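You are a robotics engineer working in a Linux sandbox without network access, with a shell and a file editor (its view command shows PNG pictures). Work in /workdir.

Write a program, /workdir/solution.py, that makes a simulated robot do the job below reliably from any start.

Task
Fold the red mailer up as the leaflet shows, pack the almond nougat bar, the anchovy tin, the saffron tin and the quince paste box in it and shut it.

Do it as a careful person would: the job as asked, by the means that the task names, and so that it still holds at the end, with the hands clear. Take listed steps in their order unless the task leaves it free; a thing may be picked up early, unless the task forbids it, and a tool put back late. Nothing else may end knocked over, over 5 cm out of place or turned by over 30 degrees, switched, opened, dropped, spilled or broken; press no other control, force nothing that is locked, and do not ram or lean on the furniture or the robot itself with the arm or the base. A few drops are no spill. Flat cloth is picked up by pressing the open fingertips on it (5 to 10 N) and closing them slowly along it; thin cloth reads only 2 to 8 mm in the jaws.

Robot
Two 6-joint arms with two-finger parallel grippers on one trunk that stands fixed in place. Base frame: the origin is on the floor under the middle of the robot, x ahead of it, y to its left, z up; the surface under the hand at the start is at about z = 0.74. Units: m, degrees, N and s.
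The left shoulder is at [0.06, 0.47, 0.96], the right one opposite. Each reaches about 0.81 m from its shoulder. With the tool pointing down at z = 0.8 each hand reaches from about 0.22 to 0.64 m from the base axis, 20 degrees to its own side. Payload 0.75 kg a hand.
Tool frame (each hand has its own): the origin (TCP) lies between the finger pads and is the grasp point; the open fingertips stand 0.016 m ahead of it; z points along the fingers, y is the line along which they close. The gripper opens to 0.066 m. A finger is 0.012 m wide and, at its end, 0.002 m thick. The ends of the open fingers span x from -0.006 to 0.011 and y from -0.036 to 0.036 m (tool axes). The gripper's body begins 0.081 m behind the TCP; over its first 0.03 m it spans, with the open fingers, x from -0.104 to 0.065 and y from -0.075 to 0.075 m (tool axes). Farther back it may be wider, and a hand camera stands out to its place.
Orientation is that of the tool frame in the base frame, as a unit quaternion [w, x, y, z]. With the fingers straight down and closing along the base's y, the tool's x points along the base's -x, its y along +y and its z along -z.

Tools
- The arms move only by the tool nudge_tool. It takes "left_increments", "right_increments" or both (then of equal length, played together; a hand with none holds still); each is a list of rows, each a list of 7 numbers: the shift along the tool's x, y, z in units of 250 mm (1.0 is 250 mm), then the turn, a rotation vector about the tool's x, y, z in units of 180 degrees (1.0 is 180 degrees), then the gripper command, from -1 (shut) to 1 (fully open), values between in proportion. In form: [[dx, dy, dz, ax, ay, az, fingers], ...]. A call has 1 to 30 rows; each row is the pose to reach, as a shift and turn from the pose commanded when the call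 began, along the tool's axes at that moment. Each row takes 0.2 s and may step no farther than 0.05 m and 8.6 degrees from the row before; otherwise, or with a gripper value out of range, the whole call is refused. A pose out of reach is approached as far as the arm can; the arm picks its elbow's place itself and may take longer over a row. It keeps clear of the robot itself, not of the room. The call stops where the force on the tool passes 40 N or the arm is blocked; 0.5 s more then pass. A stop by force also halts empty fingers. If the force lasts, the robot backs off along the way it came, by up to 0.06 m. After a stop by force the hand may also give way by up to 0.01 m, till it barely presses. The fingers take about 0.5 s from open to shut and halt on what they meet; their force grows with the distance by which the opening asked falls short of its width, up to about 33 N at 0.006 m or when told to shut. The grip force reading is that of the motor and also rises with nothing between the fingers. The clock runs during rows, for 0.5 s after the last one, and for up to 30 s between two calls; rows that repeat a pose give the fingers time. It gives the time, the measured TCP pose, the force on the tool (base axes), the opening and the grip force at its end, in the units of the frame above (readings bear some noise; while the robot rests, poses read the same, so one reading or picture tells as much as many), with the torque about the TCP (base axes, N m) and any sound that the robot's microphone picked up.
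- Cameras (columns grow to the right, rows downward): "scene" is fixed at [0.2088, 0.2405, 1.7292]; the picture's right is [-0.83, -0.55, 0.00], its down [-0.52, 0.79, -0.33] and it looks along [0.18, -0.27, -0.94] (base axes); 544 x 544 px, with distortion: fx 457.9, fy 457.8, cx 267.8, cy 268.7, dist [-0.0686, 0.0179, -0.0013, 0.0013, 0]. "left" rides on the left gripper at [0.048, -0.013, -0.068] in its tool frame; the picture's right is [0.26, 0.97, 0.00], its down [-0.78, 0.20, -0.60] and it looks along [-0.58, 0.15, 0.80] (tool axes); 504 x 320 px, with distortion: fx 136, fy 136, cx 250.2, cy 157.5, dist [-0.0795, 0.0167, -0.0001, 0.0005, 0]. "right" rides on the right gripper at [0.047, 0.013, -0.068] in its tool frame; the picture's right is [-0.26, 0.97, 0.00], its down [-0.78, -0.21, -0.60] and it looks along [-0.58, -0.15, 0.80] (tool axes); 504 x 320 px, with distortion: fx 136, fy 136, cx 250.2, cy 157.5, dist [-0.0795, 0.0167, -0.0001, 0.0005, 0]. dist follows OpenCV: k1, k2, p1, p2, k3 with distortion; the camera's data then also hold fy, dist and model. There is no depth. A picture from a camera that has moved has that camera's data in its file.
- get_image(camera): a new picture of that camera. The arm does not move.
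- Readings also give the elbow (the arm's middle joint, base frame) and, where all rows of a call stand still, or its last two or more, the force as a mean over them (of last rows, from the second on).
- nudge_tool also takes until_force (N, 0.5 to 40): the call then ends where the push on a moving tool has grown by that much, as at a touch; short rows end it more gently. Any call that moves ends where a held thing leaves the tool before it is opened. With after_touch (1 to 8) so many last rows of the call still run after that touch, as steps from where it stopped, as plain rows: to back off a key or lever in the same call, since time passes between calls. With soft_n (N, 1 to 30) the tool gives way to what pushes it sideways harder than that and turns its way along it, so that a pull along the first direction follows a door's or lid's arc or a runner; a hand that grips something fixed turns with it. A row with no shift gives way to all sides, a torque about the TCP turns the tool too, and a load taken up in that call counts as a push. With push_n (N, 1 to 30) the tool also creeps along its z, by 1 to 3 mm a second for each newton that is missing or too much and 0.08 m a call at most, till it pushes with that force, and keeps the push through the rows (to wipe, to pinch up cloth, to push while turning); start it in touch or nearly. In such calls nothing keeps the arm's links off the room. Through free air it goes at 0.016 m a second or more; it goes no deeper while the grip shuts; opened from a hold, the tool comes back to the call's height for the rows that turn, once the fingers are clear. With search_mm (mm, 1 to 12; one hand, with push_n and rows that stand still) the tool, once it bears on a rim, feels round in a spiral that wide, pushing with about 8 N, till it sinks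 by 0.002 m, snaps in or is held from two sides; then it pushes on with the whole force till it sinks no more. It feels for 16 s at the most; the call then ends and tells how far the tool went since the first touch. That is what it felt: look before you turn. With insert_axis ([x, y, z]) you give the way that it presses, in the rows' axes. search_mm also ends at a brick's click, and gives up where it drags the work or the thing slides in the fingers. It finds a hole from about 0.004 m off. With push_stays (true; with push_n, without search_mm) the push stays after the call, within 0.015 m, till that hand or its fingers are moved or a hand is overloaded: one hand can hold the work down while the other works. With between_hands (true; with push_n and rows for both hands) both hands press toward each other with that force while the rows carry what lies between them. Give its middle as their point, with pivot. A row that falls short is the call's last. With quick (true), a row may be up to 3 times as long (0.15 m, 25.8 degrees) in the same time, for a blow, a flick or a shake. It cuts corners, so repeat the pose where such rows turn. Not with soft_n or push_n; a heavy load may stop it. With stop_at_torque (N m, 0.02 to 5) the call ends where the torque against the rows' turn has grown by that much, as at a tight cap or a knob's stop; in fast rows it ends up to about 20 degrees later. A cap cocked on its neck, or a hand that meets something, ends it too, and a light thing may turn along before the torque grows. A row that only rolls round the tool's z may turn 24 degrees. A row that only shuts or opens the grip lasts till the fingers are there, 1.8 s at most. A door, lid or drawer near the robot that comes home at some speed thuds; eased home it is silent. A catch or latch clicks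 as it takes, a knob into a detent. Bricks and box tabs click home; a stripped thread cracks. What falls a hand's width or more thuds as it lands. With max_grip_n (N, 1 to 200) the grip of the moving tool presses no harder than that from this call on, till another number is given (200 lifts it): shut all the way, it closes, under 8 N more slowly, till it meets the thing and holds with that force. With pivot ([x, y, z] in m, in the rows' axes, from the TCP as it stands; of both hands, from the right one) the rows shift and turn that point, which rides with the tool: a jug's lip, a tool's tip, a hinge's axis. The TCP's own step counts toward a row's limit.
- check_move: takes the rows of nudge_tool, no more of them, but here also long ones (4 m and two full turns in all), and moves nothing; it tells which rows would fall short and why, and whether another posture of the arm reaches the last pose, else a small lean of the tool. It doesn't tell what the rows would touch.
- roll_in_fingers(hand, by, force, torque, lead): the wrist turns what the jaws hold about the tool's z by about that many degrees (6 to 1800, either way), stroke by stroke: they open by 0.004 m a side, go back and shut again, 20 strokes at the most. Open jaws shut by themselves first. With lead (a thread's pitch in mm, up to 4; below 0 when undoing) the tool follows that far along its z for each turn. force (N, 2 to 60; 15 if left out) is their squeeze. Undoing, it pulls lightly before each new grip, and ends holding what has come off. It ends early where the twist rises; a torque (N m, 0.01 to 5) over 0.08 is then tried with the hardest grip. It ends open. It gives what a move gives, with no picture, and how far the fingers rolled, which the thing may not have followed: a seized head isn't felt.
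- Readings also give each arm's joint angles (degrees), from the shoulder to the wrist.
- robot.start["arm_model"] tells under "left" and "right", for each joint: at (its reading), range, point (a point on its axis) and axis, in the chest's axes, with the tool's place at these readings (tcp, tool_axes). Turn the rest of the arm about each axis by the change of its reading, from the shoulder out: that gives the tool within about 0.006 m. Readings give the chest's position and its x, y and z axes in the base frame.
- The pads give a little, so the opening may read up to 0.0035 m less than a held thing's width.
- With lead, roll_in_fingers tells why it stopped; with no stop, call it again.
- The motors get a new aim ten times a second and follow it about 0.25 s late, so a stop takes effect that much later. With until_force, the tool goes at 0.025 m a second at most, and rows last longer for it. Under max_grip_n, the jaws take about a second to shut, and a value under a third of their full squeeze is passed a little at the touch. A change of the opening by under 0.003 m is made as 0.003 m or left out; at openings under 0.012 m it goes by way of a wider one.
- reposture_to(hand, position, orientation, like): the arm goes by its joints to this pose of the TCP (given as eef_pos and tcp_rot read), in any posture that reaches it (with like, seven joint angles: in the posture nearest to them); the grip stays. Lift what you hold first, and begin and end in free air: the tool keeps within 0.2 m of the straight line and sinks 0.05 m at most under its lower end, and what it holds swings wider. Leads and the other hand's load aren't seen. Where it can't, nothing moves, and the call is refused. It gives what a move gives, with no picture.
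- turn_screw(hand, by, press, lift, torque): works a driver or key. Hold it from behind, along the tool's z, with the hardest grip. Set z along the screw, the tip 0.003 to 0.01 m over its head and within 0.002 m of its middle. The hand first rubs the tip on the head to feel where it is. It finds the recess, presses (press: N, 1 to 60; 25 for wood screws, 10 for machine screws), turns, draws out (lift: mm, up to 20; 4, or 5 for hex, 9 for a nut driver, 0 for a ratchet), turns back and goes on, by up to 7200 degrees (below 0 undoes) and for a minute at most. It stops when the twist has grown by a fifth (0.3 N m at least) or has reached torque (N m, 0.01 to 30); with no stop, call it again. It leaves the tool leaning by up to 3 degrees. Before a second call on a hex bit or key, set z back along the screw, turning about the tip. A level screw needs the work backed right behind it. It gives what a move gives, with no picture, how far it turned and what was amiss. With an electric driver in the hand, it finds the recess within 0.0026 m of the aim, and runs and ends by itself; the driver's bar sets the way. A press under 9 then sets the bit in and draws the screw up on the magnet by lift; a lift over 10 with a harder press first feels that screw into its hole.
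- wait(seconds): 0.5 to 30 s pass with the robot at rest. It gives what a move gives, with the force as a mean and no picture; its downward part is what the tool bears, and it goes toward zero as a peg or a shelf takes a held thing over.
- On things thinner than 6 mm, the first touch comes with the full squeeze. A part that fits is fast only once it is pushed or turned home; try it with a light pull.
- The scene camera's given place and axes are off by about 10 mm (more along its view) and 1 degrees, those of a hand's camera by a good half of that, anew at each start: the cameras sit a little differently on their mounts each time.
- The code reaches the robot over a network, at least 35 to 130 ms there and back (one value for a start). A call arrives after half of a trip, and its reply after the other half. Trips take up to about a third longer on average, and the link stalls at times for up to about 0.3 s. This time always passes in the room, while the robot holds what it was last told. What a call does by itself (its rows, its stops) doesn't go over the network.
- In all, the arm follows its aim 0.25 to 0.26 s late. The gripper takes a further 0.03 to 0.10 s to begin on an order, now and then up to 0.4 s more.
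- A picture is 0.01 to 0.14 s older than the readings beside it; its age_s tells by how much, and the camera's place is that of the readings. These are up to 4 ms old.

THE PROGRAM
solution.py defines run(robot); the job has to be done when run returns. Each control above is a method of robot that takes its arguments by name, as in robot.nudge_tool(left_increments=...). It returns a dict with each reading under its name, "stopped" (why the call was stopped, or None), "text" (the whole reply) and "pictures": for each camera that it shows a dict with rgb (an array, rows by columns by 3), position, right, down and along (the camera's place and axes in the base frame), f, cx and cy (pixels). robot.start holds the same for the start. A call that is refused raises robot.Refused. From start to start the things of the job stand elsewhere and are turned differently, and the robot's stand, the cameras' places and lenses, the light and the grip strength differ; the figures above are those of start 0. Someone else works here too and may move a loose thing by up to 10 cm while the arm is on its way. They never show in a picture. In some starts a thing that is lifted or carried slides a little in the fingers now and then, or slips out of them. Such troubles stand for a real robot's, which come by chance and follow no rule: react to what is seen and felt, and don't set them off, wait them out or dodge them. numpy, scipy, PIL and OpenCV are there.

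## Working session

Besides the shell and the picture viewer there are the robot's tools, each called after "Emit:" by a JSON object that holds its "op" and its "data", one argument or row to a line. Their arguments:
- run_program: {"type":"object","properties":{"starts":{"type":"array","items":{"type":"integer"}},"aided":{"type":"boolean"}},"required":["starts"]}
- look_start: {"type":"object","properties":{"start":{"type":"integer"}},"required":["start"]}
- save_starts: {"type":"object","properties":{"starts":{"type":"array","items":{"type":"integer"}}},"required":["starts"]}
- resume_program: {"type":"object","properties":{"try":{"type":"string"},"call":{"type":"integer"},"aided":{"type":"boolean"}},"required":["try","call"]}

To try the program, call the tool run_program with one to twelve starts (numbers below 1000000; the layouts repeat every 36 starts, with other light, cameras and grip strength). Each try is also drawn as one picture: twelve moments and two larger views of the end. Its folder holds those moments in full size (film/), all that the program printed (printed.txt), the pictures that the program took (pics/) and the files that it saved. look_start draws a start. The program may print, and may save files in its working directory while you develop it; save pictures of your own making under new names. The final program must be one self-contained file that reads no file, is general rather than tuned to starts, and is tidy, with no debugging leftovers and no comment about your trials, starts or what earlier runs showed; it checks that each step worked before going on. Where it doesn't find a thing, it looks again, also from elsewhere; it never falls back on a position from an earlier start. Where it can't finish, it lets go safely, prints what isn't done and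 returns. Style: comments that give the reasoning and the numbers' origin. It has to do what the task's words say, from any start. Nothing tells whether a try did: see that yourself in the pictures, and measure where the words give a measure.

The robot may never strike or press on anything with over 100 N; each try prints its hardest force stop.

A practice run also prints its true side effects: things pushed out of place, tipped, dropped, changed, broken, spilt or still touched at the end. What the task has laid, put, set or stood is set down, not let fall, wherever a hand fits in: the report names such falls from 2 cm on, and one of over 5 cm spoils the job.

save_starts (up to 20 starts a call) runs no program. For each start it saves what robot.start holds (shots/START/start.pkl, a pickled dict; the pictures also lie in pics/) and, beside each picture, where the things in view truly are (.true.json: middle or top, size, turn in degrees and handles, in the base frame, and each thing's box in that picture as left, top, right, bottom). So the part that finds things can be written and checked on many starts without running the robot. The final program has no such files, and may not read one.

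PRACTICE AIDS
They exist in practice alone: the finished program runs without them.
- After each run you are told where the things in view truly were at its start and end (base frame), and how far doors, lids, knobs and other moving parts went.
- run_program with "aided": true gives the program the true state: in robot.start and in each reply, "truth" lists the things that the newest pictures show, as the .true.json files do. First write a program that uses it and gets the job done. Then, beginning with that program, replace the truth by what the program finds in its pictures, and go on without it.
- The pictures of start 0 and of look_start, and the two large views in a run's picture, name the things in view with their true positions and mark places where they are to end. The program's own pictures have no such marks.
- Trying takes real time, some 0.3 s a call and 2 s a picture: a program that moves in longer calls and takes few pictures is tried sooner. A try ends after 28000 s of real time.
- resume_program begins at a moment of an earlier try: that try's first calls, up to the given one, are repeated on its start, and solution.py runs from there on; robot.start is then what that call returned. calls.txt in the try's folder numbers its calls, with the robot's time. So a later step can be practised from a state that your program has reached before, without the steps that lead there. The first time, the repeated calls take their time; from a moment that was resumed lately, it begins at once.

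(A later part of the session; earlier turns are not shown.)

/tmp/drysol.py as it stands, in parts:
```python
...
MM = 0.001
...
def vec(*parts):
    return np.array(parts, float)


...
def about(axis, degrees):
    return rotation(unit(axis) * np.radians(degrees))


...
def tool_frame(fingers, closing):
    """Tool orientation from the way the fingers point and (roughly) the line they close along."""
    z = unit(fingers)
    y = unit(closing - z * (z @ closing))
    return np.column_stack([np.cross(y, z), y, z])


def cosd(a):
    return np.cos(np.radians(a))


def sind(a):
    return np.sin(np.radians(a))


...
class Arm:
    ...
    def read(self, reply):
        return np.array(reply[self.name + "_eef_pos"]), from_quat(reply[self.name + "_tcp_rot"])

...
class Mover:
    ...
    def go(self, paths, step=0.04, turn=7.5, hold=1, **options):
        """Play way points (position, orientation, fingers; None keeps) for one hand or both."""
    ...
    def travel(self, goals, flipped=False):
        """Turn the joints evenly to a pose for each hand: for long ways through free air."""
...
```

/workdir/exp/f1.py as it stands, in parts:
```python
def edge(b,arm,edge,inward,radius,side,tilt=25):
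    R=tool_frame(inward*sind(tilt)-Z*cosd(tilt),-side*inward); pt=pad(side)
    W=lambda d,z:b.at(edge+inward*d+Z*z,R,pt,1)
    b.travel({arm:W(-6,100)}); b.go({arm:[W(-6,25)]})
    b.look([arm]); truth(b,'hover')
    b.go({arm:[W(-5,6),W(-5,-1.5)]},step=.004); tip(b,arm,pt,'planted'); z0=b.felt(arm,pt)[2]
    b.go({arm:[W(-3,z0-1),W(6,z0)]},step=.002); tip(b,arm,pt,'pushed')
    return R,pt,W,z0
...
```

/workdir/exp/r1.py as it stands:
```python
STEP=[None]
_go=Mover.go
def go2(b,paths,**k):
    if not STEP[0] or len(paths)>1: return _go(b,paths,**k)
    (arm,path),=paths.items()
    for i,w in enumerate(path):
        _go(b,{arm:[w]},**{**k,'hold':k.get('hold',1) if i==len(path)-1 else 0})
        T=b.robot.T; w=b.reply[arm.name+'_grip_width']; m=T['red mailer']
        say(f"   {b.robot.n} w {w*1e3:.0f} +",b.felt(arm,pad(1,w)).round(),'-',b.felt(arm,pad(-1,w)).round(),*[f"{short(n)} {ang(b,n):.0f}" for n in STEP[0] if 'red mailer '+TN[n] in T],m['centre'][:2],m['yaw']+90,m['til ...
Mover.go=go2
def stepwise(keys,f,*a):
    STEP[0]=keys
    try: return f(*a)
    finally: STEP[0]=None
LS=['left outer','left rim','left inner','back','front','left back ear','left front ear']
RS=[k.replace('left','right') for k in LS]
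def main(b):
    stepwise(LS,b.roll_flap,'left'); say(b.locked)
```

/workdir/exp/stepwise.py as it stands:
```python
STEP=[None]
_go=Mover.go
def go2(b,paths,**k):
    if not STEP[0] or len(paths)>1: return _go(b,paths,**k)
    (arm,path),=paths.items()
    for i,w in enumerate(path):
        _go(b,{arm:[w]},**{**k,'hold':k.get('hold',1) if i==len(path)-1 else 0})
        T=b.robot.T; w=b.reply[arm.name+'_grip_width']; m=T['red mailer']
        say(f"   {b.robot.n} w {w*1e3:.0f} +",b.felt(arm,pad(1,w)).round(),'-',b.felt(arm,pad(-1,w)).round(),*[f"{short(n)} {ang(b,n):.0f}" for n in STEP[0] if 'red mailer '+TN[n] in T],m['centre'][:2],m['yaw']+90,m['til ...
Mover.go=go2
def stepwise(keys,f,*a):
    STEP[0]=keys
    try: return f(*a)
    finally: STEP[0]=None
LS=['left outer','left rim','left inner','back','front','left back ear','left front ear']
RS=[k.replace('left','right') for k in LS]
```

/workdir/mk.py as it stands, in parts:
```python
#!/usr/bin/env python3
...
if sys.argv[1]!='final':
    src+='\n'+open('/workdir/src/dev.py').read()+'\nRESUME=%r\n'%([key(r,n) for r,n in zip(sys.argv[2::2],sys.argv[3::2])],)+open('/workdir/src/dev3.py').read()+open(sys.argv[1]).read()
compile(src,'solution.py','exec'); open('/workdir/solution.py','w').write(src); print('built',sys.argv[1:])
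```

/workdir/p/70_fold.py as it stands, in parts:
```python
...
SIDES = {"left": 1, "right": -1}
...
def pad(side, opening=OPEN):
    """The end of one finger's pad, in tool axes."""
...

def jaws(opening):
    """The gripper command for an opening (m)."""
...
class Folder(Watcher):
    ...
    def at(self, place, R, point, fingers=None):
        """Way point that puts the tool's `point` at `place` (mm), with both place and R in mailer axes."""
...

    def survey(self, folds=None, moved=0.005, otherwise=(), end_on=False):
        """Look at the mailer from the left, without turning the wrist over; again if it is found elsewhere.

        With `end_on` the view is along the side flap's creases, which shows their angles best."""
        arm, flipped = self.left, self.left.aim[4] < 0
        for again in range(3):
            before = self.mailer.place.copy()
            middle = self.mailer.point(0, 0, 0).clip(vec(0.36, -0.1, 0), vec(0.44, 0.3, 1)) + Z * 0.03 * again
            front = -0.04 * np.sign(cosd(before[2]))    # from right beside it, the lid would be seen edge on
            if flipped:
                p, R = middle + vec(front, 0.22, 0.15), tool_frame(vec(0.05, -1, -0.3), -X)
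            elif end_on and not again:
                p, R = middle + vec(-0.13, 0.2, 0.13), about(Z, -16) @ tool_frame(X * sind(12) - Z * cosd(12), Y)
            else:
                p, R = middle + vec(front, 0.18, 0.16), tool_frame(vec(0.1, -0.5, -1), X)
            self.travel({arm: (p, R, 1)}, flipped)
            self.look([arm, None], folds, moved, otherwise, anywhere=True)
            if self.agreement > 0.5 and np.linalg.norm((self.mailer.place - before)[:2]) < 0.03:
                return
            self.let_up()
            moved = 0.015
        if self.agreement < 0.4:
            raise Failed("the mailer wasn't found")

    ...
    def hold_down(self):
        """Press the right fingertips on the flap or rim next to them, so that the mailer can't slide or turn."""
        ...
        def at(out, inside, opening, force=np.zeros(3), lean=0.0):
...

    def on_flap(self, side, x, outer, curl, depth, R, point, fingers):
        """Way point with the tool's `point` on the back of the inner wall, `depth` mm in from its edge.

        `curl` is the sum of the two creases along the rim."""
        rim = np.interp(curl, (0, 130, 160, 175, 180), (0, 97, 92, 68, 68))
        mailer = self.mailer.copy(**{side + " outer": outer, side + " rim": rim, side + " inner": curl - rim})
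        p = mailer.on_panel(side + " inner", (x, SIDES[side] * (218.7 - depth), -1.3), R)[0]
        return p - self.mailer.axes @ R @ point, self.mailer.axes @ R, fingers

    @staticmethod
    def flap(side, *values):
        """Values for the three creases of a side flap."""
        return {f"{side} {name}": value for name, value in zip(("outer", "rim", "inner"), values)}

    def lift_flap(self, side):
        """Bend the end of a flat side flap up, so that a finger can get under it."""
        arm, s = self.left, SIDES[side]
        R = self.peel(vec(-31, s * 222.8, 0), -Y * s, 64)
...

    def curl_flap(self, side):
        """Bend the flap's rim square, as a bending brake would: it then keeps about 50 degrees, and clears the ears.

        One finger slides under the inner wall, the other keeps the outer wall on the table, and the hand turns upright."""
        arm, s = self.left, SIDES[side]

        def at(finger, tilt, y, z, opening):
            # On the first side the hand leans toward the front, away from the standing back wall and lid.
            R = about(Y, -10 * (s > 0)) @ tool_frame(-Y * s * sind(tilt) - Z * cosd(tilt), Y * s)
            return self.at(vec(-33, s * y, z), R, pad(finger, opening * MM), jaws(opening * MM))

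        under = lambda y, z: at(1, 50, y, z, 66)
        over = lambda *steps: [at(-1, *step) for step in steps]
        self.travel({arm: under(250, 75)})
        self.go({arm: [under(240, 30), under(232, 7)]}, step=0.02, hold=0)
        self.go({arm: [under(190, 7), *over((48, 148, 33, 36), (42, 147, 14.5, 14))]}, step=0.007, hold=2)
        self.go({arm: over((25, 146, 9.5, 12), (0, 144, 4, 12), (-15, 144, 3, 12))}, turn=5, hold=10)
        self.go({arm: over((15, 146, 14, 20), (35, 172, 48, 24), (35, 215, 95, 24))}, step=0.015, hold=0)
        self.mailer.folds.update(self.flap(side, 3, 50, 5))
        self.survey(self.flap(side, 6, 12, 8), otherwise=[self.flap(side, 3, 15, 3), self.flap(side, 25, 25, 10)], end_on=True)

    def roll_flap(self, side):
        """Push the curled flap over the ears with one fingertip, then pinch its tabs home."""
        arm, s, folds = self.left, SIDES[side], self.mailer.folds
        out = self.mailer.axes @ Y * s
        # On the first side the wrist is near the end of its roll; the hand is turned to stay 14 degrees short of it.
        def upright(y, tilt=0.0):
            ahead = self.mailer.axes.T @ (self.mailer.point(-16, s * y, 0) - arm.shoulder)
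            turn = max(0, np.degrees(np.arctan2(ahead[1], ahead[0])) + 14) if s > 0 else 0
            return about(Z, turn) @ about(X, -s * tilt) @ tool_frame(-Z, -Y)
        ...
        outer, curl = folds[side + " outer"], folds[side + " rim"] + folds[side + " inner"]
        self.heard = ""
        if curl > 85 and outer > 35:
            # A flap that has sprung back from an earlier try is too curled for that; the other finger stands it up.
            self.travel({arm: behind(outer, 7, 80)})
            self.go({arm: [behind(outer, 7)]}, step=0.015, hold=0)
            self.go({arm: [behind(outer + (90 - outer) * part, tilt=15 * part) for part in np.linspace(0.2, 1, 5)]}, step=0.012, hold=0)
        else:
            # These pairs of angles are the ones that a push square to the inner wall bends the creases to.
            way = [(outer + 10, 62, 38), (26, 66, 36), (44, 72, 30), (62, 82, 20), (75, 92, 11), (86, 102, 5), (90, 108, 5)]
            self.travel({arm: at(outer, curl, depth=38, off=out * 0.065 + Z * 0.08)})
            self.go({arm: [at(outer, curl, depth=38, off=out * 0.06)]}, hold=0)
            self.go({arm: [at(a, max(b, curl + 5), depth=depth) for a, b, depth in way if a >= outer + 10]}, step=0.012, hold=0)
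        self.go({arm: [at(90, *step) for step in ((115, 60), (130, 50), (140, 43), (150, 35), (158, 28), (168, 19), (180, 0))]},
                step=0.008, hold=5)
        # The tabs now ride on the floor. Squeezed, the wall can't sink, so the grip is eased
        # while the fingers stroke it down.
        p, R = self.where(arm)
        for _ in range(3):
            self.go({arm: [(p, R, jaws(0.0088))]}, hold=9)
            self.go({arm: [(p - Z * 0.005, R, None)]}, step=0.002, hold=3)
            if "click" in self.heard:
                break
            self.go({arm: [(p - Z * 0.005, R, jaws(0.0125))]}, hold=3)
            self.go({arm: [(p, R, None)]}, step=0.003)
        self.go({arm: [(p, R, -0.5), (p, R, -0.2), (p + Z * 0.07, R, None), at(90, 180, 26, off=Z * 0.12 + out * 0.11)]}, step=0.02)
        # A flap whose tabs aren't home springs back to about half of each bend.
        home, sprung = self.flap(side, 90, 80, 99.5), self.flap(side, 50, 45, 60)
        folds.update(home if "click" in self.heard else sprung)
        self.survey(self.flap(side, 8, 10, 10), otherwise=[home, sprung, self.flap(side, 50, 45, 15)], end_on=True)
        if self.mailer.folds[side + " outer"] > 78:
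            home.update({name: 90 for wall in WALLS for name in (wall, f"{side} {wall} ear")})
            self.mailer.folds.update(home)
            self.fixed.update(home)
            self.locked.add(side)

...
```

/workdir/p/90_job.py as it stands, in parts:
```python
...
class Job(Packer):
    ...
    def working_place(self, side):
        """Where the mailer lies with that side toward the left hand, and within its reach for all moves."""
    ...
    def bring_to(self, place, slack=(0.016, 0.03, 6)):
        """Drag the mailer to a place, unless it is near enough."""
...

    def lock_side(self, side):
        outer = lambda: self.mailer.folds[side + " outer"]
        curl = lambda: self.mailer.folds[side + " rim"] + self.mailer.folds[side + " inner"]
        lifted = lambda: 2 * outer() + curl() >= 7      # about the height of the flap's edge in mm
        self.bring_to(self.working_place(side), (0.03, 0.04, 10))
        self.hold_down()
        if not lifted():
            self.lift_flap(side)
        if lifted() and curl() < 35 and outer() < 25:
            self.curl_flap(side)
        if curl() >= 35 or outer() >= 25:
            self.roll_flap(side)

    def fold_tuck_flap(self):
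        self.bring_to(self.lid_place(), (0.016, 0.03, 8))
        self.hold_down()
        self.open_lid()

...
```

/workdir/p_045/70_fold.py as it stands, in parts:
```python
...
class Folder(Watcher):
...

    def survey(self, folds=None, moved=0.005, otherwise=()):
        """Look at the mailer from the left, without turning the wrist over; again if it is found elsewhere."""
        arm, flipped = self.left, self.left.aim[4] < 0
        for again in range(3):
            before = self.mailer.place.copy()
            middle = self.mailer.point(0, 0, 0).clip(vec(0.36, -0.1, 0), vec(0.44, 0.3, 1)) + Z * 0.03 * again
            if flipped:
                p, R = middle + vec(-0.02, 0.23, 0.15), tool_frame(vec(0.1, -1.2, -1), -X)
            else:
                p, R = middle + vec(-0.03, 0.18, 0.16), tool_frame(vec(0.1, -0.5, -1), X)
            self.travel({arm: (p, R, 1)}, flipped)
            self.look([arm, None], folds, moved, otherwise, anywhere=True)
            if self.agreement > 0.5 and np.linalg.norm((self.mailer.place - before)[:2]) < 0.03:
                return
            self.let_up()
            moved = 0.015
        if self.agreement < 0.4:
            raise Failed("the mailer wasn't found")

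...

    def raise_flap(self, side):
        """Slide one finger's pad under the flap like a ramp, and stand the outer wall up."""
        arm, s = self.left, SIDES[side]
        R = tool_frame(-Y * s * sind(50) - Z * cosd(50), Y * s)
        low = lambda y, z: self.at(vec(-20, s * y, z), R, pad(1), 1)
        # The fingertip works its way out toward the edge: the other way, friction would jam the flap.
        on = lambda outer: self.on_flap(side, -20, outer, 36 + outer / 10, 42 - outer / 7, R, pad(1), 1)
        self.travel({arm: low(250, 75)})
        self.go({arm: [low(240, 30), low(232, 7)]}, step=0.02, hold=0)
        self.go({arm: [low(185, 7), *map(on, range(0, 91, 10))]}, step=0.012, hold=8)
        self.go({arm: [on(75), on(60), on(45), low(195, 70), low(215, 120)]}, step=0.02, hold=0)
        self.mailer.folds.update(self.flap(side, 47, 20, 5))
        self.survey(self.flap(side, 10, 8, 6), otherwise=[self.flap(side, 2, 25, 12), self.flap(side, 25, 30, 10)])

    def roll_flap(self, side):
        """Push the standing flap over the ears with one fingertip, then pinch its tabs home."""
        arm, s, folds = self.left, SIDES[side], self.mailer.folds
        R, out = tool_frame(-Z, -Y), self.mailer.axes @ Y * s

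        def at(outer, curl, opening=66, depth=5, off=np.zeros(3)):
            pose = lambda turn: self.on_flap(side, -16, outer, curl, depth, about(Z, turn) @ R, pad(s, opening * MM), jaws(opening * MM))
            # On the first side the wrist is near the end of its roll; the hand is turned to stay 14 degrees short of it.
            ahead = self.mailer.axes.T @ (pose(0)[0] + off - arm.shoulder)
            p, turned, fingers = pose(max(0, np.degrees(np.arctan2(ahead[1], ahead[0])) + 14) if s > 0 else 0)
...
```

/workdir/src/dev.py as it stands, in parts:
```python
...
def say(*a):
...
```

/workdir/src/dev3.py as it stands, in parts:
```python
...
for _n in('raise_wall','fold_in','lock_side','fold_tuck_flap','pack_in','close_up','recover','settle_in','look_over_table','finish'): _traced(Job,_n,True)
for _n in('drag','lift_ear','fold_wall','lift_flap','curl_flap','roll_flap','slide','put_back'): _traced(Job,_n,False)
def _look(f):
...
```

```bash
cd /workdir && python3 - <<'EOF'
def sub(f,a,b):
    s=open(f).read(); assert s.count(a)==1,(f,a,s.count(a)); open(f,'w').write(s.replace(a,b))
def between(f,a,z,b):
    s=open(f).read(); i=s.index(a); j=s.index(z,i) if z else len(s); open(f,'w').write(s[:i]+b+s[j:])
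f='p/70_fold.py'
between(f,'    def curl_flap','    def roll_flap','''    def raise_flap(self, side):
        """Curl the flap along its rim, so that it will clear the ears, and stand its outer wall up."""
        arm, s = self.left, SIDES[side]
        # On the first side the hand leans toward the front, away from the standing back wall and lid.
        slanted = lambda tilt: about(Y, -10 * (s > 0)) @ tool_frame(-Y * s * sind(tilt) - Z * cosd(tilt), Y * s)
        under = lambda y, z: self.at(vec(-33, s * y, z), slanted(50), pad(1), 1)
        over = lambda *steps: [self.at(vec(-33, s * y, z), slanted(tilt), pad(-1, opening * MM), jaws(opening * MM))
                               for tilt, y, z, opening in steps]
        lifting = lambda outer: self.on_flap(side, -33 + outer / 6, outer, 60, 44 - outer / 15, slanted(50), pad(1), 1)
        self.travel({arm: under(250, 75)})
        self.go({arm: [under(240, 30), under(232, 7)]}, step=0.02, hold=0)
        # As in a bending brake: one finger is under the inner wall, the other keeps the outer wall
        # on the table, and the hand turns upright.
        self.go({arm: [under(190, 7), *over((48, 148, 33, 36), (42, 147, 14.5, 14))]}, step=0.007, hold=2)
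        self.go({arm: over((25, 146, 9.5, 12), (0, 144, 4, 12), (-15, 144, 3, 12))}, turn=5, hold=10)
        self.go({arm: [*over((15, 146, 14, 20), (40, 148, 36, 40)), under(178, 9)]}, step=0.012, hold=0)
        # The fingertip works its way out toward the edge: the other way, friction would jam the flap.
        self.go({arm: [lifting(outer) for outer in range(0, 91, 10)]}, step=0.012, hold=8)
        self.go({arm: [lifting(75), lifting(60), lifting(48), under(165, 82), under(225, 120)]}, step=0.02, hold=0)
        self.mailer.folds.update(self.flap(side, 45, 47, 3))
        self.survey(self.flap(side, 10, 8, 4), otherwise=[self.flap(side, 3, 45, 3), self.flap(side, 25, 45, 3), self.flap(side, 3, 5, 1)])

''')
between(f,"            # These pairs of angles","        self.go({arm: [at(90, *step)","""            # These pairs of angles are the ones that a push square to the inner wall bends the creases to.
            way = [(outer + 8, curl + 10, 18), (62, 78, 15), (75, 90, 10), (86, 102, 5), (90, 108, 5)]
            self.travel({arm: at(outer, curl, depth=18, off=out * 0.04 + Z * 0.06)})
            self.go({arm: [at(outer, curl, depth=18, off=out * 0.03)]}, hold=0)
            self.go({arm: [at(a, max(b, curl + 10), depth=depth) for a, b, depth in way if a >= outer + 8]}, step=0.012, hold=0)
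""")
sub(f,", self.flap(side, 50, 45, 15)], end_on=True)",", self.flap(side, 50, 45, 10)])")
sub(f,", otherwise=(), end_on=False):",", otherwise=()):")
sub(f,'''found elsewhere.

        With `end_on` the view is along the side flap's creases, which shows their angles best."""''','''found elsewhere."""''')
sub(f,'''            elif end_on and not again:
                p, R = middle + vec(-0.13, 0.2, 0.13), about(Z, -16) @ tool_frame(X * sind(12) - Z * cosd(12), Y)
''','')
between('p/90_job.py','    def lock_side','    def fold_tuck_flap','''    def lock_side(self, side):
        angles = lambda: vec(*(self.mailer.folds[name] for name in self.flap(side, 0, 0, 0)))
        lifted = lambda: angles() @ (2, 1, 1) >= 7      # about the height of the flap's edge in mm
        self.bring_to(self.working_place(side), (0.03, 0.04, 10))
        self.hold_down()
        if not lifted():
            self.lift_flap(side)
        if lifted() and angles()[0] < 25:
            self.raise_flap(side)
        if angles()[0] >= 25:
            self.roll_flap(side)

''')
sub('src/dev3.py',"'curl_flap'","'raise_flap'"); sub('dry.py',"'curl_flap'","'raise_flap'")
EOF
python3 dry.py -g 0 > /tmp/g.txt; grep -n "^raise_flap" -A9 /tmp/g.txt | cut -c1-190; tail -2 /tmp/g.txt
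cat exp/stepwise.py > exp/r1.py; cat >> exp/r1.py <<'EOF'
def main(b):
    stepwise(LS,b.raise_flap,'left'); stepwise(LS,b.roll_flap,'left'); say(b.locked)
EOF
python3 mk.py exp/r1.py 046_start82 167
```

```text
105:raise_flap ('left',)
106-  T ['lock_side:1710', 'raise_flap:1250'] left [-16, 24, 117, 53, 70, -63] 
107-    ['lock_side:1710', 'raise_flap:1251'] left [-13, 34, 118, 59, 62, -72] 
108-    ['lock_side:1710', 'raise_flap:1254'] left [0, 31, 122, 67, 48, -70] f+/LI:-13
109-    ['lock_side:1710', 'raise_flap:1255'] left [34, 27, 118, -32, 36, 52] f+/LR:3 f-/front:1 f-/LFE:1
110-    ['lock_side:1710', 'raise_flap:1256'] left [-5, 32, 121, 66, 58, -72] f+/LI:-13
111-    ['lock_side:1710', 'raise_flap:1258'] left [12, 22, 120, 71, 53, -55] f+/LI:0
112-    ['lock_side:1710', 'raise_flap:1259'] left [-12, 15, 117, 53, 72, -55] 
113-  T ['raise_flap:1261', 'survey:1006'] left [6, -2, 128, 35, 49, -105] 
114-roll_flap ('left',)
--
173:raise_flap ('right',)
174-  T ['lock_side:1710', 'raise_flap:1250'] left [-3, 28, 107, 57, 66, -41] 
175-    ['lock_side:1710', 'raise_flap:1251'] left [0, 38, 106, 63, 60, -49] 
176-    ['lock_side:1710', 'raise_flap:1254'] left [11, 37, 105, 62, 48, -40] f+/RI:-7
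177-    ['lock_side:1710', 'raise_flap:1255'] left [35, 42, 85, -15, 61, 42] f-/front:2 f-/RFE:2
178-    ['lock_side:1710', 'raise_flap:1256'] left [7, 38, 107, 68, 56, -46] f+/RI:-10
179-    ['lock_side:1710', 'raise_flap:1258'] left [21, 29, 105, 70, 51, -31] 
180-    ['lock_side:1710', 'raise_flap:1259'] left [0, 21, 106, 56, 67, -32] 
181-  T ['raise_flap:1261', 'survey:1006'] left [15, 13, 106, 32, 50, -93] 
182-roll_flap ('right',)
The mailer is folded, packed and shut.
   t 772 calls 307 pics 78 drag[0.42, 0.1, -182.0] drag[0.35, 0.06, -5.0] anc:r4/-18 qui:r12/72 saf:r0/72 alm:r4/-18
built ['exp/r1.py', '046_start82', '167']
```

Emit:
{"op": "resume_program", "data": {
  "try": "046_start82",
  "call": 167,
  "aided": true
}}

```text
start 82: the program ran to its end; ended at 482 s after 63 calls; force stops 0; side effects: parcel right inner is still touched; picture: runs/049_start82/film.png
truly, at the start (base frame, m): red mailer middle [0.341, 0.226, 0.741], turned -85.0 degrees; almond nougat bar middle [0.558, -0.086, 0.752], turned -60.0 degrees; red mailer inside top [0.345, 0.226, 0.743], turned -85.0 degrees; anchovy tin middle [0.49, -0.125, 0.752], turned -60.0 degrees; saffron tin middle [0.383, -0.139, 0.752], turned 30.0 degrees; quince paste box middle [0.424, -0.211, 0.752], turned 30.0 degrees; black treats tray middle [0.473, -0.135, 0.746], turned -60.0 degrees; red mailer right inner wall middle [0.357, 0.035, 0.741], turned to 0.0 degrees (shut 90.0, open 0.0); red mailer front wall middle [0.254, 0.218, 0.741], turned to 0.0 degrees (shut 90.0, open 0.0); red mailer right outer wall middle [0.352, 0.099, 0.741], turned to -0.0 degrees (shut 90.0, open 0.0); red mailer right front ear middle [0.265, 0.098, 0.741], turned to -0.0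 degrees (shut 90.0, open 0.0); red mailer right wall top middle [0.355, 0.066, 0.741], turned to 0.0 degrees (shut 90.0, open 0.0); red mailer back wall middle [0.429, 0.233, 0.741], turned to -0.0 degrees (shut 90.0, open 0.0); red mailer right back ear middle [0.438, 0.112, 0.741], turned to 0.0 degrees (shut 90.0, open 0.0); red mailer left front ear middle [0.245, 0.339, 0.741], turned to -0.0 degrees (shut 90.0, open 0.0); red mailer left outer wall middle [0.33, 0.353, 0.741], turned to -0.0 degrees (shut 90.0, open 0.0)
truly, at the end (base frame, m): red mailer middle [0.424, 0.25, 0.742], turned -93.0 degrees; almond nougat bar middle [0.558, -0.086, 0.752], turned -60.0 degrees; red mailer inside top [0.428, 0.25, 0.743], turned -93.0 degrees; anchovy tin middle [0.49, -0.125, 0.752], turned -60.0 degrees; saffron tin middle [0.383, -0.139, 0.752], turned 30.0 degrees; quince paste box middle [0.424, -0.211, 0.752], turned 30.0 degrees; red mailer right inner wall middle [0.416, 0.058, 0.741], turned to 0.2 degrees (shut 90.0, open 0.0); red mailer right wall top middle [0.417, 0.09, 0.741], turned to -0.2 degrees (shut 90.0, open 0.0); red mailer right outer wall middle [0.419, 0.122, 0.742], turned to -0.0 degrees (shut 90.0, open 0.0); red mailer right front ear middle [0.354, 0.132, 0.769], turned to -10.1 degrees (shut 90.0, open 0.0); red mailer right back ear middle [0.485, 0.126, 0.769], turned to -11.7 degrees (shut 90.0, open 0.0); red mailer left inner wall middle [0.433, 0.425, 0.771], turned to 0.2 degrees (shut 90.0, open 0.0); red mailer left lid wing middle [0.496, 0.355, 0.858], turned to 0.0 degrees (shut 90.0, open 0.0); red mailer right lid wing middle [0.486, 0.139, 0.858], turned to 0.1 degrees (shut 90.0, open 0.0); red mailer left front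 ear middle [0.395, 0.346, 0.77], turned to 90.8 degrees (shut 90.0, open 0.0); red mailer left wall top middle [0.432, 0.408, 0.745], turned to 56.4 degrees (shut 90.0, open 0.0)
truly, parts that move: red mailer right inner wall turns from 90 (shut) to 0 (open) degrees: 0 at the start, 0 to 0.3 on the way, 0.2 at the end; red mailer front wall turns from 90 (shut) to 0 (open) degrees: 0 at the start, 0 to 87.3 on the way, 87.2 at the end; red mailer right outer wall turns from 90 (shut) to 0 (open) degrees: -0 at the start, -0.2 to 4.7 on the way, -0 at the end; red mailer right front ear turns from 90 (shut) to 0 (open) degrees: -0 at the start, -10.2 to -0 on the way, -10.1 at the end; red mailer right wall top turns from 90 (shut) to 0 (open) degrees: 0 at the start, -0.2 to 0.2 on the way, -0.2 at the end; red mailer back wall turns from 90 (shut) to 0 (open) degrees: -0 at the start, -0 to -0 on the way, -0 at the end; red mailer right back ear turns from 90 (shut) to 0 (open) degrees: 0 at the start, -11.7 to 0 on the way, -11.7 at the end; red mailer left front ear turns from 90 (shut) to 0 (open) degrees: -0 at the start, -0 to 91.5 on the way, 90.8 at the end
```

```bash
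cd /workdir; cat $(ls -d runs/049*)/dev.txt | sed 's/back 93 front 87 LBE 92 LFE 91//; s/\[0.424, 0.25\] -3.0//' | cut -c1-170
```

```text
 >167 raise_flap left 
   169 w 66 + [-34. 242.  30.] - [-43. 199.  79.] LO 1 LR 45 LI 1    
   170 w 66 + [-33. 233.   7.] - [-42. 191.  57.] LO 1 LR 45 LI 1    
   171 w 66 + [-34. 191.   6.] - [-42. 148.  56.] LO 1 LR 45 LI 1    
   172 w 36 + [-29. 172.   6.] - [-33. 148.  33.] LO 1 LR 45 LI 1    
   173 w 14 + [-30. 163.   5.] - [-32. 152.  14.] LO 0 LR 49 LI 1    
   174 w 12 + [-31. 161.   5.] - [-32. 150.  10.] LO 3 LR 56 LI 1    
   175 w 12 + [-33. 160.   5.] - [-32. 149.   5.] LO 1 LR 78 LI 4    
   176 w 12 + [-33. 160.   8.] - [-32. 149.   5.] LO 0 LR 92 LI 7    
   177 w 21 + [-33. 167.   9.] - [-34. 148.  14.] LO 2 LR 59 LI 3    
   178 w 40 + [-29. 178.  11.] - [-33. 148.  36.] LO 1 LR 50 LI 1    
   179 w 66 + [-33. 178.   9.] - [-42. 136.  58.] LO 1 LR 50 LI 1    
   180 w 66 + [-35. 170.  15.] - [-43. 128.  65.] LO 1 LR 51 LI 1    
   181 w 66 + [-34. 167.  27.] - [-42. 125.  77.] LO 3 LR 54 LI 1   2 
   182 w 66 + [-32. 163.  39.] - [-40. 120.  89.] LO 5 LR 63 LI 1   4 
   183 w 66 + [-28. 157.  49.] - [-37. 114.  99.] LO 9 LR 73 LI 2  [0.424, 0.249] -3.0 5 
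   184 w 66 + [-26. 145.  59.] - [-35. 102. 108.] LO 9 LR 91 LI 7    
   185 w 66 + [-25. 134.  66.] - [-34.  92. 115.] LO 9 LR 98 LI 8    
   186 w 66 + [-24. 123.  71.] - [-32.  80. 121.] LO 9 LR 106 LI 8   2 
   187 w 66 + [-22. 106.  74.] - [-30.  64. 124.] LO 0 LR 106 LI 0    
   188 w 66 + [-20.  93.  75.] - [-29.  51. 125.] LO 0 LR 106 LI 0    
   189 w 66 + [-19.  79.  74.] - [-27.  37. 124.] LO 0 LR 106 LI 0    
   190 w 66 + [-21.  99.  75.] - [-30.  57. 124.] LO 0 LR 106 LI 0    
   191 w 66 + [-24. 119.  71.] - [-33.  77. 120.] LO 0 LR 106 LI 0    
   192 w 66 + [-24. 134.  65.] - [-33.  92. 115.] LO 0 LR 106 LI 0    
   193 w 66 + [-33. 165.  80.] - [-42. 123. 129.] LO 0 LR 56 LI 0    
   194 w 66 + [-34. 225. 120.] - [-43. 183. 170.] LO 0 LR 56 LI 0    
  #197 survey box 0.424 0.250 -3 err -2 4 1 ag 0.77 LFE 91/93, LR 56/47, RFE -10/-10, RBE -12/-13
 >197 roll_flap left 
   199 w 66 + [-17. 217.  41.] - [-40. 278.  41.] LO 0 LR 56 LI 0    
   200 w 65 + [-16. 173.  56.] - [-32. 236.  56.] LO 1 LR 81 LI 4    
   201 w 66 + [-17.  93.  86.] - [-18. 159.  86.] LO 0 LR 81 LI 0    
   202 w 66 + [-17.  65.  75.] - [-17. 131.  75.] LO 0 LR 81 LI 0    
   203 w 66 + [-17.  46.  56.] - [-17. 111.  55.] LO 0 LR 81 LI 0    
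   204 w 66 + [-16.  43.  47.] - [-17. 109.  47.] LO 0 LR 56 LI 0    
   205 w 60 + [-16.  45.  40.] - [-16. 104.  39.] LO 0 LR 56 LI 0    
   206 w 50 + [-17.  51.  27.] - [-17. 101.  27.] LO 0 LR 56 LI 0    
   207 w 43 + [-17.  57.  20.] - [-17.  99.  20.] LO 0 LR 56 LI 0    
   208 w 35 + [-17.  64.  16.] - [-17.  99.  16.] LO 0 LR 56 LI 0    
   209 w 28 + [-17.  71.  12.] - [-17.  99.  12.] LO 0 LR 56 LI 0    
   210 w 19 + [-17.  80.  11.] - [-17.  99.  11.] LO 0 LR 56 LI 0 back 93 front 87 LBE 92 LFE 92   
   211 w 2 + [-16.  94.  11.] - [-16.  96.  11.] LO 0 LR 56 LI 0    
   212 w 8 + [-18.  91.  10.] - [-18.  99.  10.] LO 0 LR 56 LI 0    
   213 w 8 + [-17.  91.   5.] - [-17.  99.   5.] LO 0 LR 56 LI 0    
   214 w 12 + [-18.  91.   4.] - [-18. 103.   4.] LO 0 LR 56 LI 0    
   215 w 12 + [-17.  90.   9.] - [-17. 102.  10.] LO 0 LR 56 LI 0    
   216 w 8 + [-18.  93.  10.] - [-18. 101.  10.] LO 0 LR 56 LI 0    
   217 w 8 + [-19.  93.   4.] - [-19. 101.   4.] LO 0 LR 56 LI 0    
   218 w 12 + [-19.  91.   4.] - [-19. 103.   4.] LO 0 LR 56 LI 0    
   219 w 12 + [-19.  91.   9.] - [-19. 103.   9.] LO 0 LR 56 LI 0    
   220 w 8 + [-19.  93.  10.] - [-19. 101.  10.] LO 0 LR 56 LI 0    
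   221 w 8 + [-19.  93.   4.] - [-19. 101.   4.] LO 0 LR 56 LI 0    
   222 w 12 + [-18.  91.   4.] - [-18. 103.   4.] LO 0 LR 56 LI 0    
   223 w 12 + [-18.  91.   9.] - [-18. 103.   9.] LO 0 LR 56 LI 0    
   224 w 16 + [-18.  89.   9.] - [-18. 105.   9.] LO 0 LR 56 LI 0    
   225 w 26 + [-18.  84.   9.] - [-18. 110.  10.] LO 0 LR 56 LI 0    
   226 w 26 + [-16.  83.  79.] - [-16. 109.  79.] LO 0 LR 56 LI 0    
   227 w 26 + [-17. 200. 131.] - [-24. 225. 131.] LO 0 LR 56 LI 0    
  #230 survey box 0.424 0.250 -3 err -2 3 1 ag 0.77 LR 56/15, LI 0/43
set()
real 569 cpu 5
```

```bash
cd /workdir && python3 - <<'EOF'
def sub(f,a,b):
    s=open(f).read(); assert s.count(a)==1,(f,a,s.count(a)); open(f,'w').write(s.replace(a,b))
def between(f,a,z,b):
    s=open(f).read(); i=s.index(a); j=s.index(z,i) if z else len(s); open(f,'w').write(s[:i]+b+s[j:])
f='p/70_fold.py'
between(f,'    def on_flap','    @staticmethod','''    def at_flap(self, side, finger, y, z, tilt, opening=66, inside=0.0):
        """Way point for a side flap: the outer (1) or inner (-1) fingertip is at y and z (mm), with the fingers tilted inward.

        On the first side the gripper's motor faces the lid, so the hand leans away from that. `inside`
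        the box it is nearer to the middle, to clear the front wall, and leans more."""
        s = SIDES[side]
        R = about(Y, -10 * (1 + inside) * (s > 0)) @ tool_frame(-Y * s * sind(tilt) - Z * cosd(tilt), Y * s)
        return self.at(vec(-33 + 16 * inside, s * y, z), R, pad(finger, opening * MM), jaws(opening * MM))

''')
between(f,'    def raise_flap','        # The tabs now ride','''    def raise_flap(self, side):
        """Curl the flap along its rim, so that it will clear the ears, and stand its outer wall up."""
        arm = self.left
        under = lambda *steps: [self.at_flap(side, 1, y, z, 50) for y, z in steps]
        over = lambda *steps: [self.at_flap(side, -1, *step) for step in steps]
        around = lambda *steps: [self.at_flap(side, 1, 98.3 + radius * cosd(a), radius * sind(a), tilt, inside=min(1, a / 70))
                                 for a, radius, tilt in steps]
        self.travel({arm: under((250, 75))[0]})
        self.go({arm: under((240, 30), (232, 7))}, step=0.02, hold=0)
        # As in a bending brake: one finger is under the inner wall, the other keeps the outer wall
        # on the table, and the hand turns upright.
        self.go({arm: under((190, 7)) + over((148, 33, 48, 36), (147, 14.5, 42, 14))}, step=0.007, hold=2)
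        self.go({arm: over((146, 9.5, 25, 12), (144, 4, 0, 12), (144, 3, -15, 12))}, turn=5, hold=10)
        self.go({arm: over((146, 14, 15, 20), (148, 36, 40, 40)) + under((172, 7))}, step=0.012, hold=0)
        # The rim is soft now, so the fingertip has to get past it and push on the outer wall itself.
        self.go({arm: under((163, 6), (158, 9), (151, 15), (145, 23))}, step=0.004, hold=0)
        self.go({arm: around((36, 51, 42), (50, 50, 32), (65, 50, 22), (78, 49, 14), (91, 48, 8))}, step=0.008, hold=8)
        self.go({arm: around((70, 50, 18), (55, 53, 26), (40, 68, 28), (52, 170, 28))}, step=0.02, hold=0)
        self.mailer.folds.update(self.flap(side, 44, 48, 2))
        self.survey(self.flap(side, 10, 8, 3), otherwise=[self.flap(side, 2, 52, 2), self.flap(side, 25, 48, 2), self.flap(side, 3, 5, 1)])

    def roll_flap(self, side):
        """Push the standing flap over the ears with one fingertip while the other backs its outer wall, and pinch its tabs home."""
        arm, folds = self.left, self.mailer.folds

        def at(outer, curl, depth, tilt, off=0.0, squeeze=0.0):
            # The inner fingertip is on the back of the inner wall, `depth` mm in from its edge.
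            # `curl` is the sum of the two creases along the rim.
            rim, r = np.interp(curl, (0, 90, 130, 160, 180), (0, 85, 97, 92, 82)), 55.7 - depth
            y, z = vec(98.3, 1.3) + sum(length * vec(cosd(a), sind(a)) for length, a in
                                        ((58, outer), (6.7, outer + rim), (r, outer + curl), (1.3 + off, outer + curl - 90)))
            opening = np.clip((100.5 + 58 * cosd(outer) + 2 * off - y) / cosd(tilt) - squeeze, 0, 66)
            return self.at_flap(side, -1, y + 0.5 * squeeze, z, tilt, opening, inside=1)

        outer, curl = folds[side + " outer"], folds[side + " rim"] + folds[side + " inner"]
        p, R, _ = at(outer, curl, 16, 35, 22)
        self.travel({arm: (p - R[:, 2] * 0.06, R, 1)})
        self.go({arm: [(p, R, 1)]}, hold=0)
        self.heard = ""
        way = (outer + 8, 60, 16, 35), (62, 75, 14, 32), (74, 86, 12, 28), (84, 94, 10, 20), (90, 105, 10, 10)
        self.go({arm: [at(a, max(b, curl + 5), *rest) for a, b, *rest in way if a >= min(90, outer + 8)]}, step=0.01, hold=0)
        self.go({arm: [at(90, 120, 12, 3), at(90, 135, 14, 0), at(90, 150, 16, 0), at(90, 165, 16, 0), at(90, 180, 16, 0, squeeze=10)]},
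                step=0.008, hold=5)
''')
sub(f,"at(90, 180, 26, off=Z * 0.12 + out * 0.11)]}, step=0.02)","self.at_flap(side, 1, 220, 140, 15, 26, 1)]}, step=0.02)")
sub(f,"(p + Z * 0.07, R, None), self.at_flap","(p - R[:, 2] * 0.07, R, None), self.at_flap")
EOF
python3 dry.py -g 0 > /tmp/g.txt; grep -n "^raise_flap" -A19 /tmp/g.txt | cut -c1-190; tail -2 /tmp/g.txt
python3 mk.py exp/r1.py 046_start82 167
```

```text
105:raise_flap ('left',)
106-  T ['lock_side:1696', 'raise_flap:1248'] left [-16, 24, 117, 53, 70, -63] 
107-    ['lock_side:1696', 'raise_flap:1249'] left [-13, 34, 118, 59, 62, -72] 
108-    ['lock_side:1696', 'raise_flap:1252'] left [0, 31, 122, 67, 48, -70] f+/LI:-13
109-    ['lock_side:1696', 'raise_flap:1253'] left [34, 27, 118, -32, 36, 52] f+/LR:3 f-/front:1 f-/LFE:1
110-    ['lock_side:1696', 'raise_flap:1254'] left [-4, 33, 121, 67, 57, -72] f+/LI:-14
111-    ['lock_side:1696', 'raise_flap:1256'] left [1, 28, 123, 70, 56, -69] f+/LR:0 f+/LI:-14
112-    ['lock_side:1696', 'raise_flap:1257'] left [35, 17, 123, -4, 18, 28] f+/LFE:2
113-    ['lock_side:1696', 'raise_flap:1258'] left [3, 2, 124, 43, 47, -39] 
114-  T ['raise_flap:1260', 'survey:1006'] left [6, -2, 128, 35, 50, -105] 
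115-roll_flap ('left',)
116-  T ['lock_side:1698', 'roll_flap:1277'] left [-8, 9, 125, 54, 52, -60] 
117-    ['lock_side:1698', 'roll_flap:1278'] left [-1, 17, 125, 63, 44, -66] 
118-    ['lock_side:1698', 'roll_flap:1281'] left [32, 19, 124, 6, 15, 16] f-/LI:-4 f+/LI:-32 f+/LFE:0
119-    ['lock_side:1698', 'roll_flap:1282'] left [34, 22, 124, -29, 18, 52] f+/LFE:-1 f+/LI:5 rail/LI:2 f-/LFE:-2
120-    ['lock_side:1698', 'roll_flap:1288'] left [34, 20, 124, -29, 17, 51] f+/LFE:3 f-/LFE:3
121-    ['lock_side:1698', 'roll_flap:1289'] left [34, 22, 124, -31, 17, 54] f+/LFE:4 f-/LFE:2 rail/LI:3
122-    ['lock_side:1698', 'roll_flap:1294'] left [5, 1, 125, 28, 38, -27] f+/LI:-2
123-  T ['roll_flap:1298', 'survey:1006'] left [6, -2, 128, 35, 50, -105] 
124-drag (array([  0.415,   0.17 , -19.   ]), array([ 4.15e-01,  1.70e-01, -1.82e+02]), array([ 4.15e-01,  1.00e-01, -1.82e+02]))
--
174:raise_flap ('right',)
175-  T ['lock_side:1696', 'raise_flap:1248'] left [-3, 28, 107, 57, 66, -41] 
176-    ['lock_side:1696', 'raise_flap:1249'] left [0, 38, 106, 63, 60, -49] 
177-    ['lock_side:1696', 'raise_flap:1252'] left [11, 37, 105, 62, 48, -40] f+/RI:-7
178-    ['lock_side:1696', 'raise_flap:1253'] left [35, 42, 85, -15, 61, 42] f-/front:2 f-/RFE:2
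179-    ['lock_side:1696', 'raise_flap:1254'] left [8, 38, 106, 69, 55, -46] f+/RI:-10
180-    ['lock_side:1696', 'raise_flap:1256'] left [12, 35, 105, 69, 54, -42] f+/RI:-8 f+/RR:4
181-    ['lock_side:1696', 'raise_flap:1257'] left [36, 34, 89, 8, 52, 29] f+/RFE:2
182-    ['lock_side:1696', 'raise_flap:1258'] left [14, 15, 103, 33, 58, -5] 
183-  T ['raise_flap:1260', 'survey:1006'] left [15, 13, 106, 32, 50, -93] 
184-roll_flap ('right',)
185-  T ['lock_side:1698', 'roll_flap:1277'] left [6, 18, 109, 43, 59, -21] 
186-    ['lock_side:1698', 'roll_flap:1278'] left [11, 24, 110, 48, 50, -24] f-/RI:5
187-    ['lock_side:1698', 'roll_flap:1281'] left [35, 34, 92, 11, 49, 26] f-/RI:-4 f+/RI:-28 f+/RFE:-1
188-    ['lock_side:1698', 'roll_flap:1282'] left [36, 36, 90, 0, 52, 34] f+/RFE:-3 f+/RI:5 f-/RFE:0
189-    ['lock_side:1698', 'roll_flap:1288'] left [36, 34, 90, 0, 52, 33] f+/RFE:-1
190-    ['lock_side:1698', 'roll_flap:1289'] left [36, 36, 90, 0, 51, 33] f+/RFE:2 f-/RFE:3
191-    ['lock_side:1698', 'roll_flap:1294'] left [15, 13, 103, 17, 59, 5] f+/RFE:3 f+/RI:2
192-  T ['roll_flap:1298', 'survey:1006'] left [15, 13, 106, 32, 50, -93] 
193-crease ('right wing',)
The mailer is folded, packed and shut.
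   t 770 calls 309 pics 78 drag[0.42, 0.1, -182.0] drag[0.35, 0.06, -5.0] anc:r4/-18 qui:r12/72 saf:r0/72 alm:r4/-18
built ['exp/r1.py', '046_start82', '167']
```

```bash
cd /workdir && ls && ls runs | tail -8 && wc -l p/*.py && tail -40 solution.py
```

```text
dry.py
dryall.sh
exp
mk.py
p
p_045
pics
pv.py
runs
shots
solution.py
src
start0
tr.sh
v
046_start82
046_start85
046_start87
046_start90
046_start97
047_start82
048_start82
049_start82
    8 p/00_head.py
   67 p/10_math.py
  135 p/20_arm.py
  132 p/30_move.py
  150 p/40_mailer.py
  195 p/50_view.py
  110 p/55_items.py
  152 p/60_watch.py
  414 p/70_fold.py
  249 p/80_pack.py
  184 p/90_job.py
 1796 total
Job.fit_errors=_errs(Job.fit_errors)
def whole(b):
    try:
        if not RESUME:
            b.settle_in(); say('  calibrated',getattr(b,'dev_misfit',None)); truth(b); b.look_over_table('tray')
        undone=b.work()
    except (Failed,b.robot.Refused) as why: undone=[f'everything, because {why}']
    b.finish(); print('Not done:',undone[:1]) if undone else print('done'); say('RESULT',undone[:1],'t',b.robot.t)
def run(robot):
    global RESUME
    RESUME=min(RESUME,key=lambda r:sum(np.abs(np.subtract(r[2].get(t['name'],0),t['centre'])).sum() for t in robot.start.get('truth',[]) if 'centre' in t)) if RESUME and robot.start.get('time',9)>1 else []
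    spy=SPY[0]=Spy(robot); t0=time.time(); b=Job.__new__(Job) if RESUME else Job(spy); spy.owner=b; Job.dev_state=dev_state
    if RESUME:
        b.robot,b.reply,b.left,b.right=spy,spy.start,Arm.__new__(Arm),Arm.__new__(Arm)
        L=pickle.load(open(f'/workdir/runs/{RESUME[0]}/log.pkl','rb')); e=[x for x in L if x['n']==int(RESUME[1])][0]
        dev_load(b,pickle.loads(e.get('step') or e['state'])); spy.n=e['n']; spy.T={**e['T'],**spy.T}; spy.seen={k:0 for k in spy.T}; spy.log[0]['n']=spy.n
        if 'left_eef_pos' not in b.reply: b.reply=b.dev_reply
    try: main(b)
    except SystemExit: pass
    except Exception: print("FAIL",[(f.name,f.lineno) for f in traceback.extract_tb(sys.exc_info()[2]) if f.name!="g"][1:],repr(sys.exc_info()[1])[:200])
    finally:
        spy.snap(); pickle.dump(spy.log,open('log.pkl','wb')); say('real',round(time.time()-t0),'cpu',round(time.process_time()))
STEP=[None]
_go=Mover.go
def go2(b,paths,**k):
    if not STEP[0] or len(paths)>1: return _go(b,paths,**k)
    (arm,path),=paths.items()
    for i,w in enumerate(path):
        _go(b,{arm:[w]},**{**k,'hold':k.get('hold',1) if i==len(path)-1 else 0})
        T=b.robot.T; w=b.reply[arm.name+'_grip_width']; m=T['red mailer']
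        say(f"   {b.robot.n} w {w*1e3:.0f} +",b.felt(arm,pad(1,w)).round(),'-',b.felt(arm,pad(-1,w)).round(),*[f"{short(n)} {ang(b,n):.0f}" for n in STEP[0] if 'red mailer '+TN[n] in T],m['centre'][:2],m['yaw']+90,m['tilt'] or '',b.reply.get('heard',''))
Mover.go=go2
def stepwise(keys,f,*a):
    STEP[0]=keys
    try: return f(*a)
    finally: STEP[0]=None
LS=['left outer','left rim','left inner','back','front','left back ear','left front ear']
RS=[k.replace('left','right') for k in LS]
def main(b):
    stepwise(LS,b.raise_flap,'left'); stepwise(LS,b.roll_flap,'left'); say(b.locked)
```

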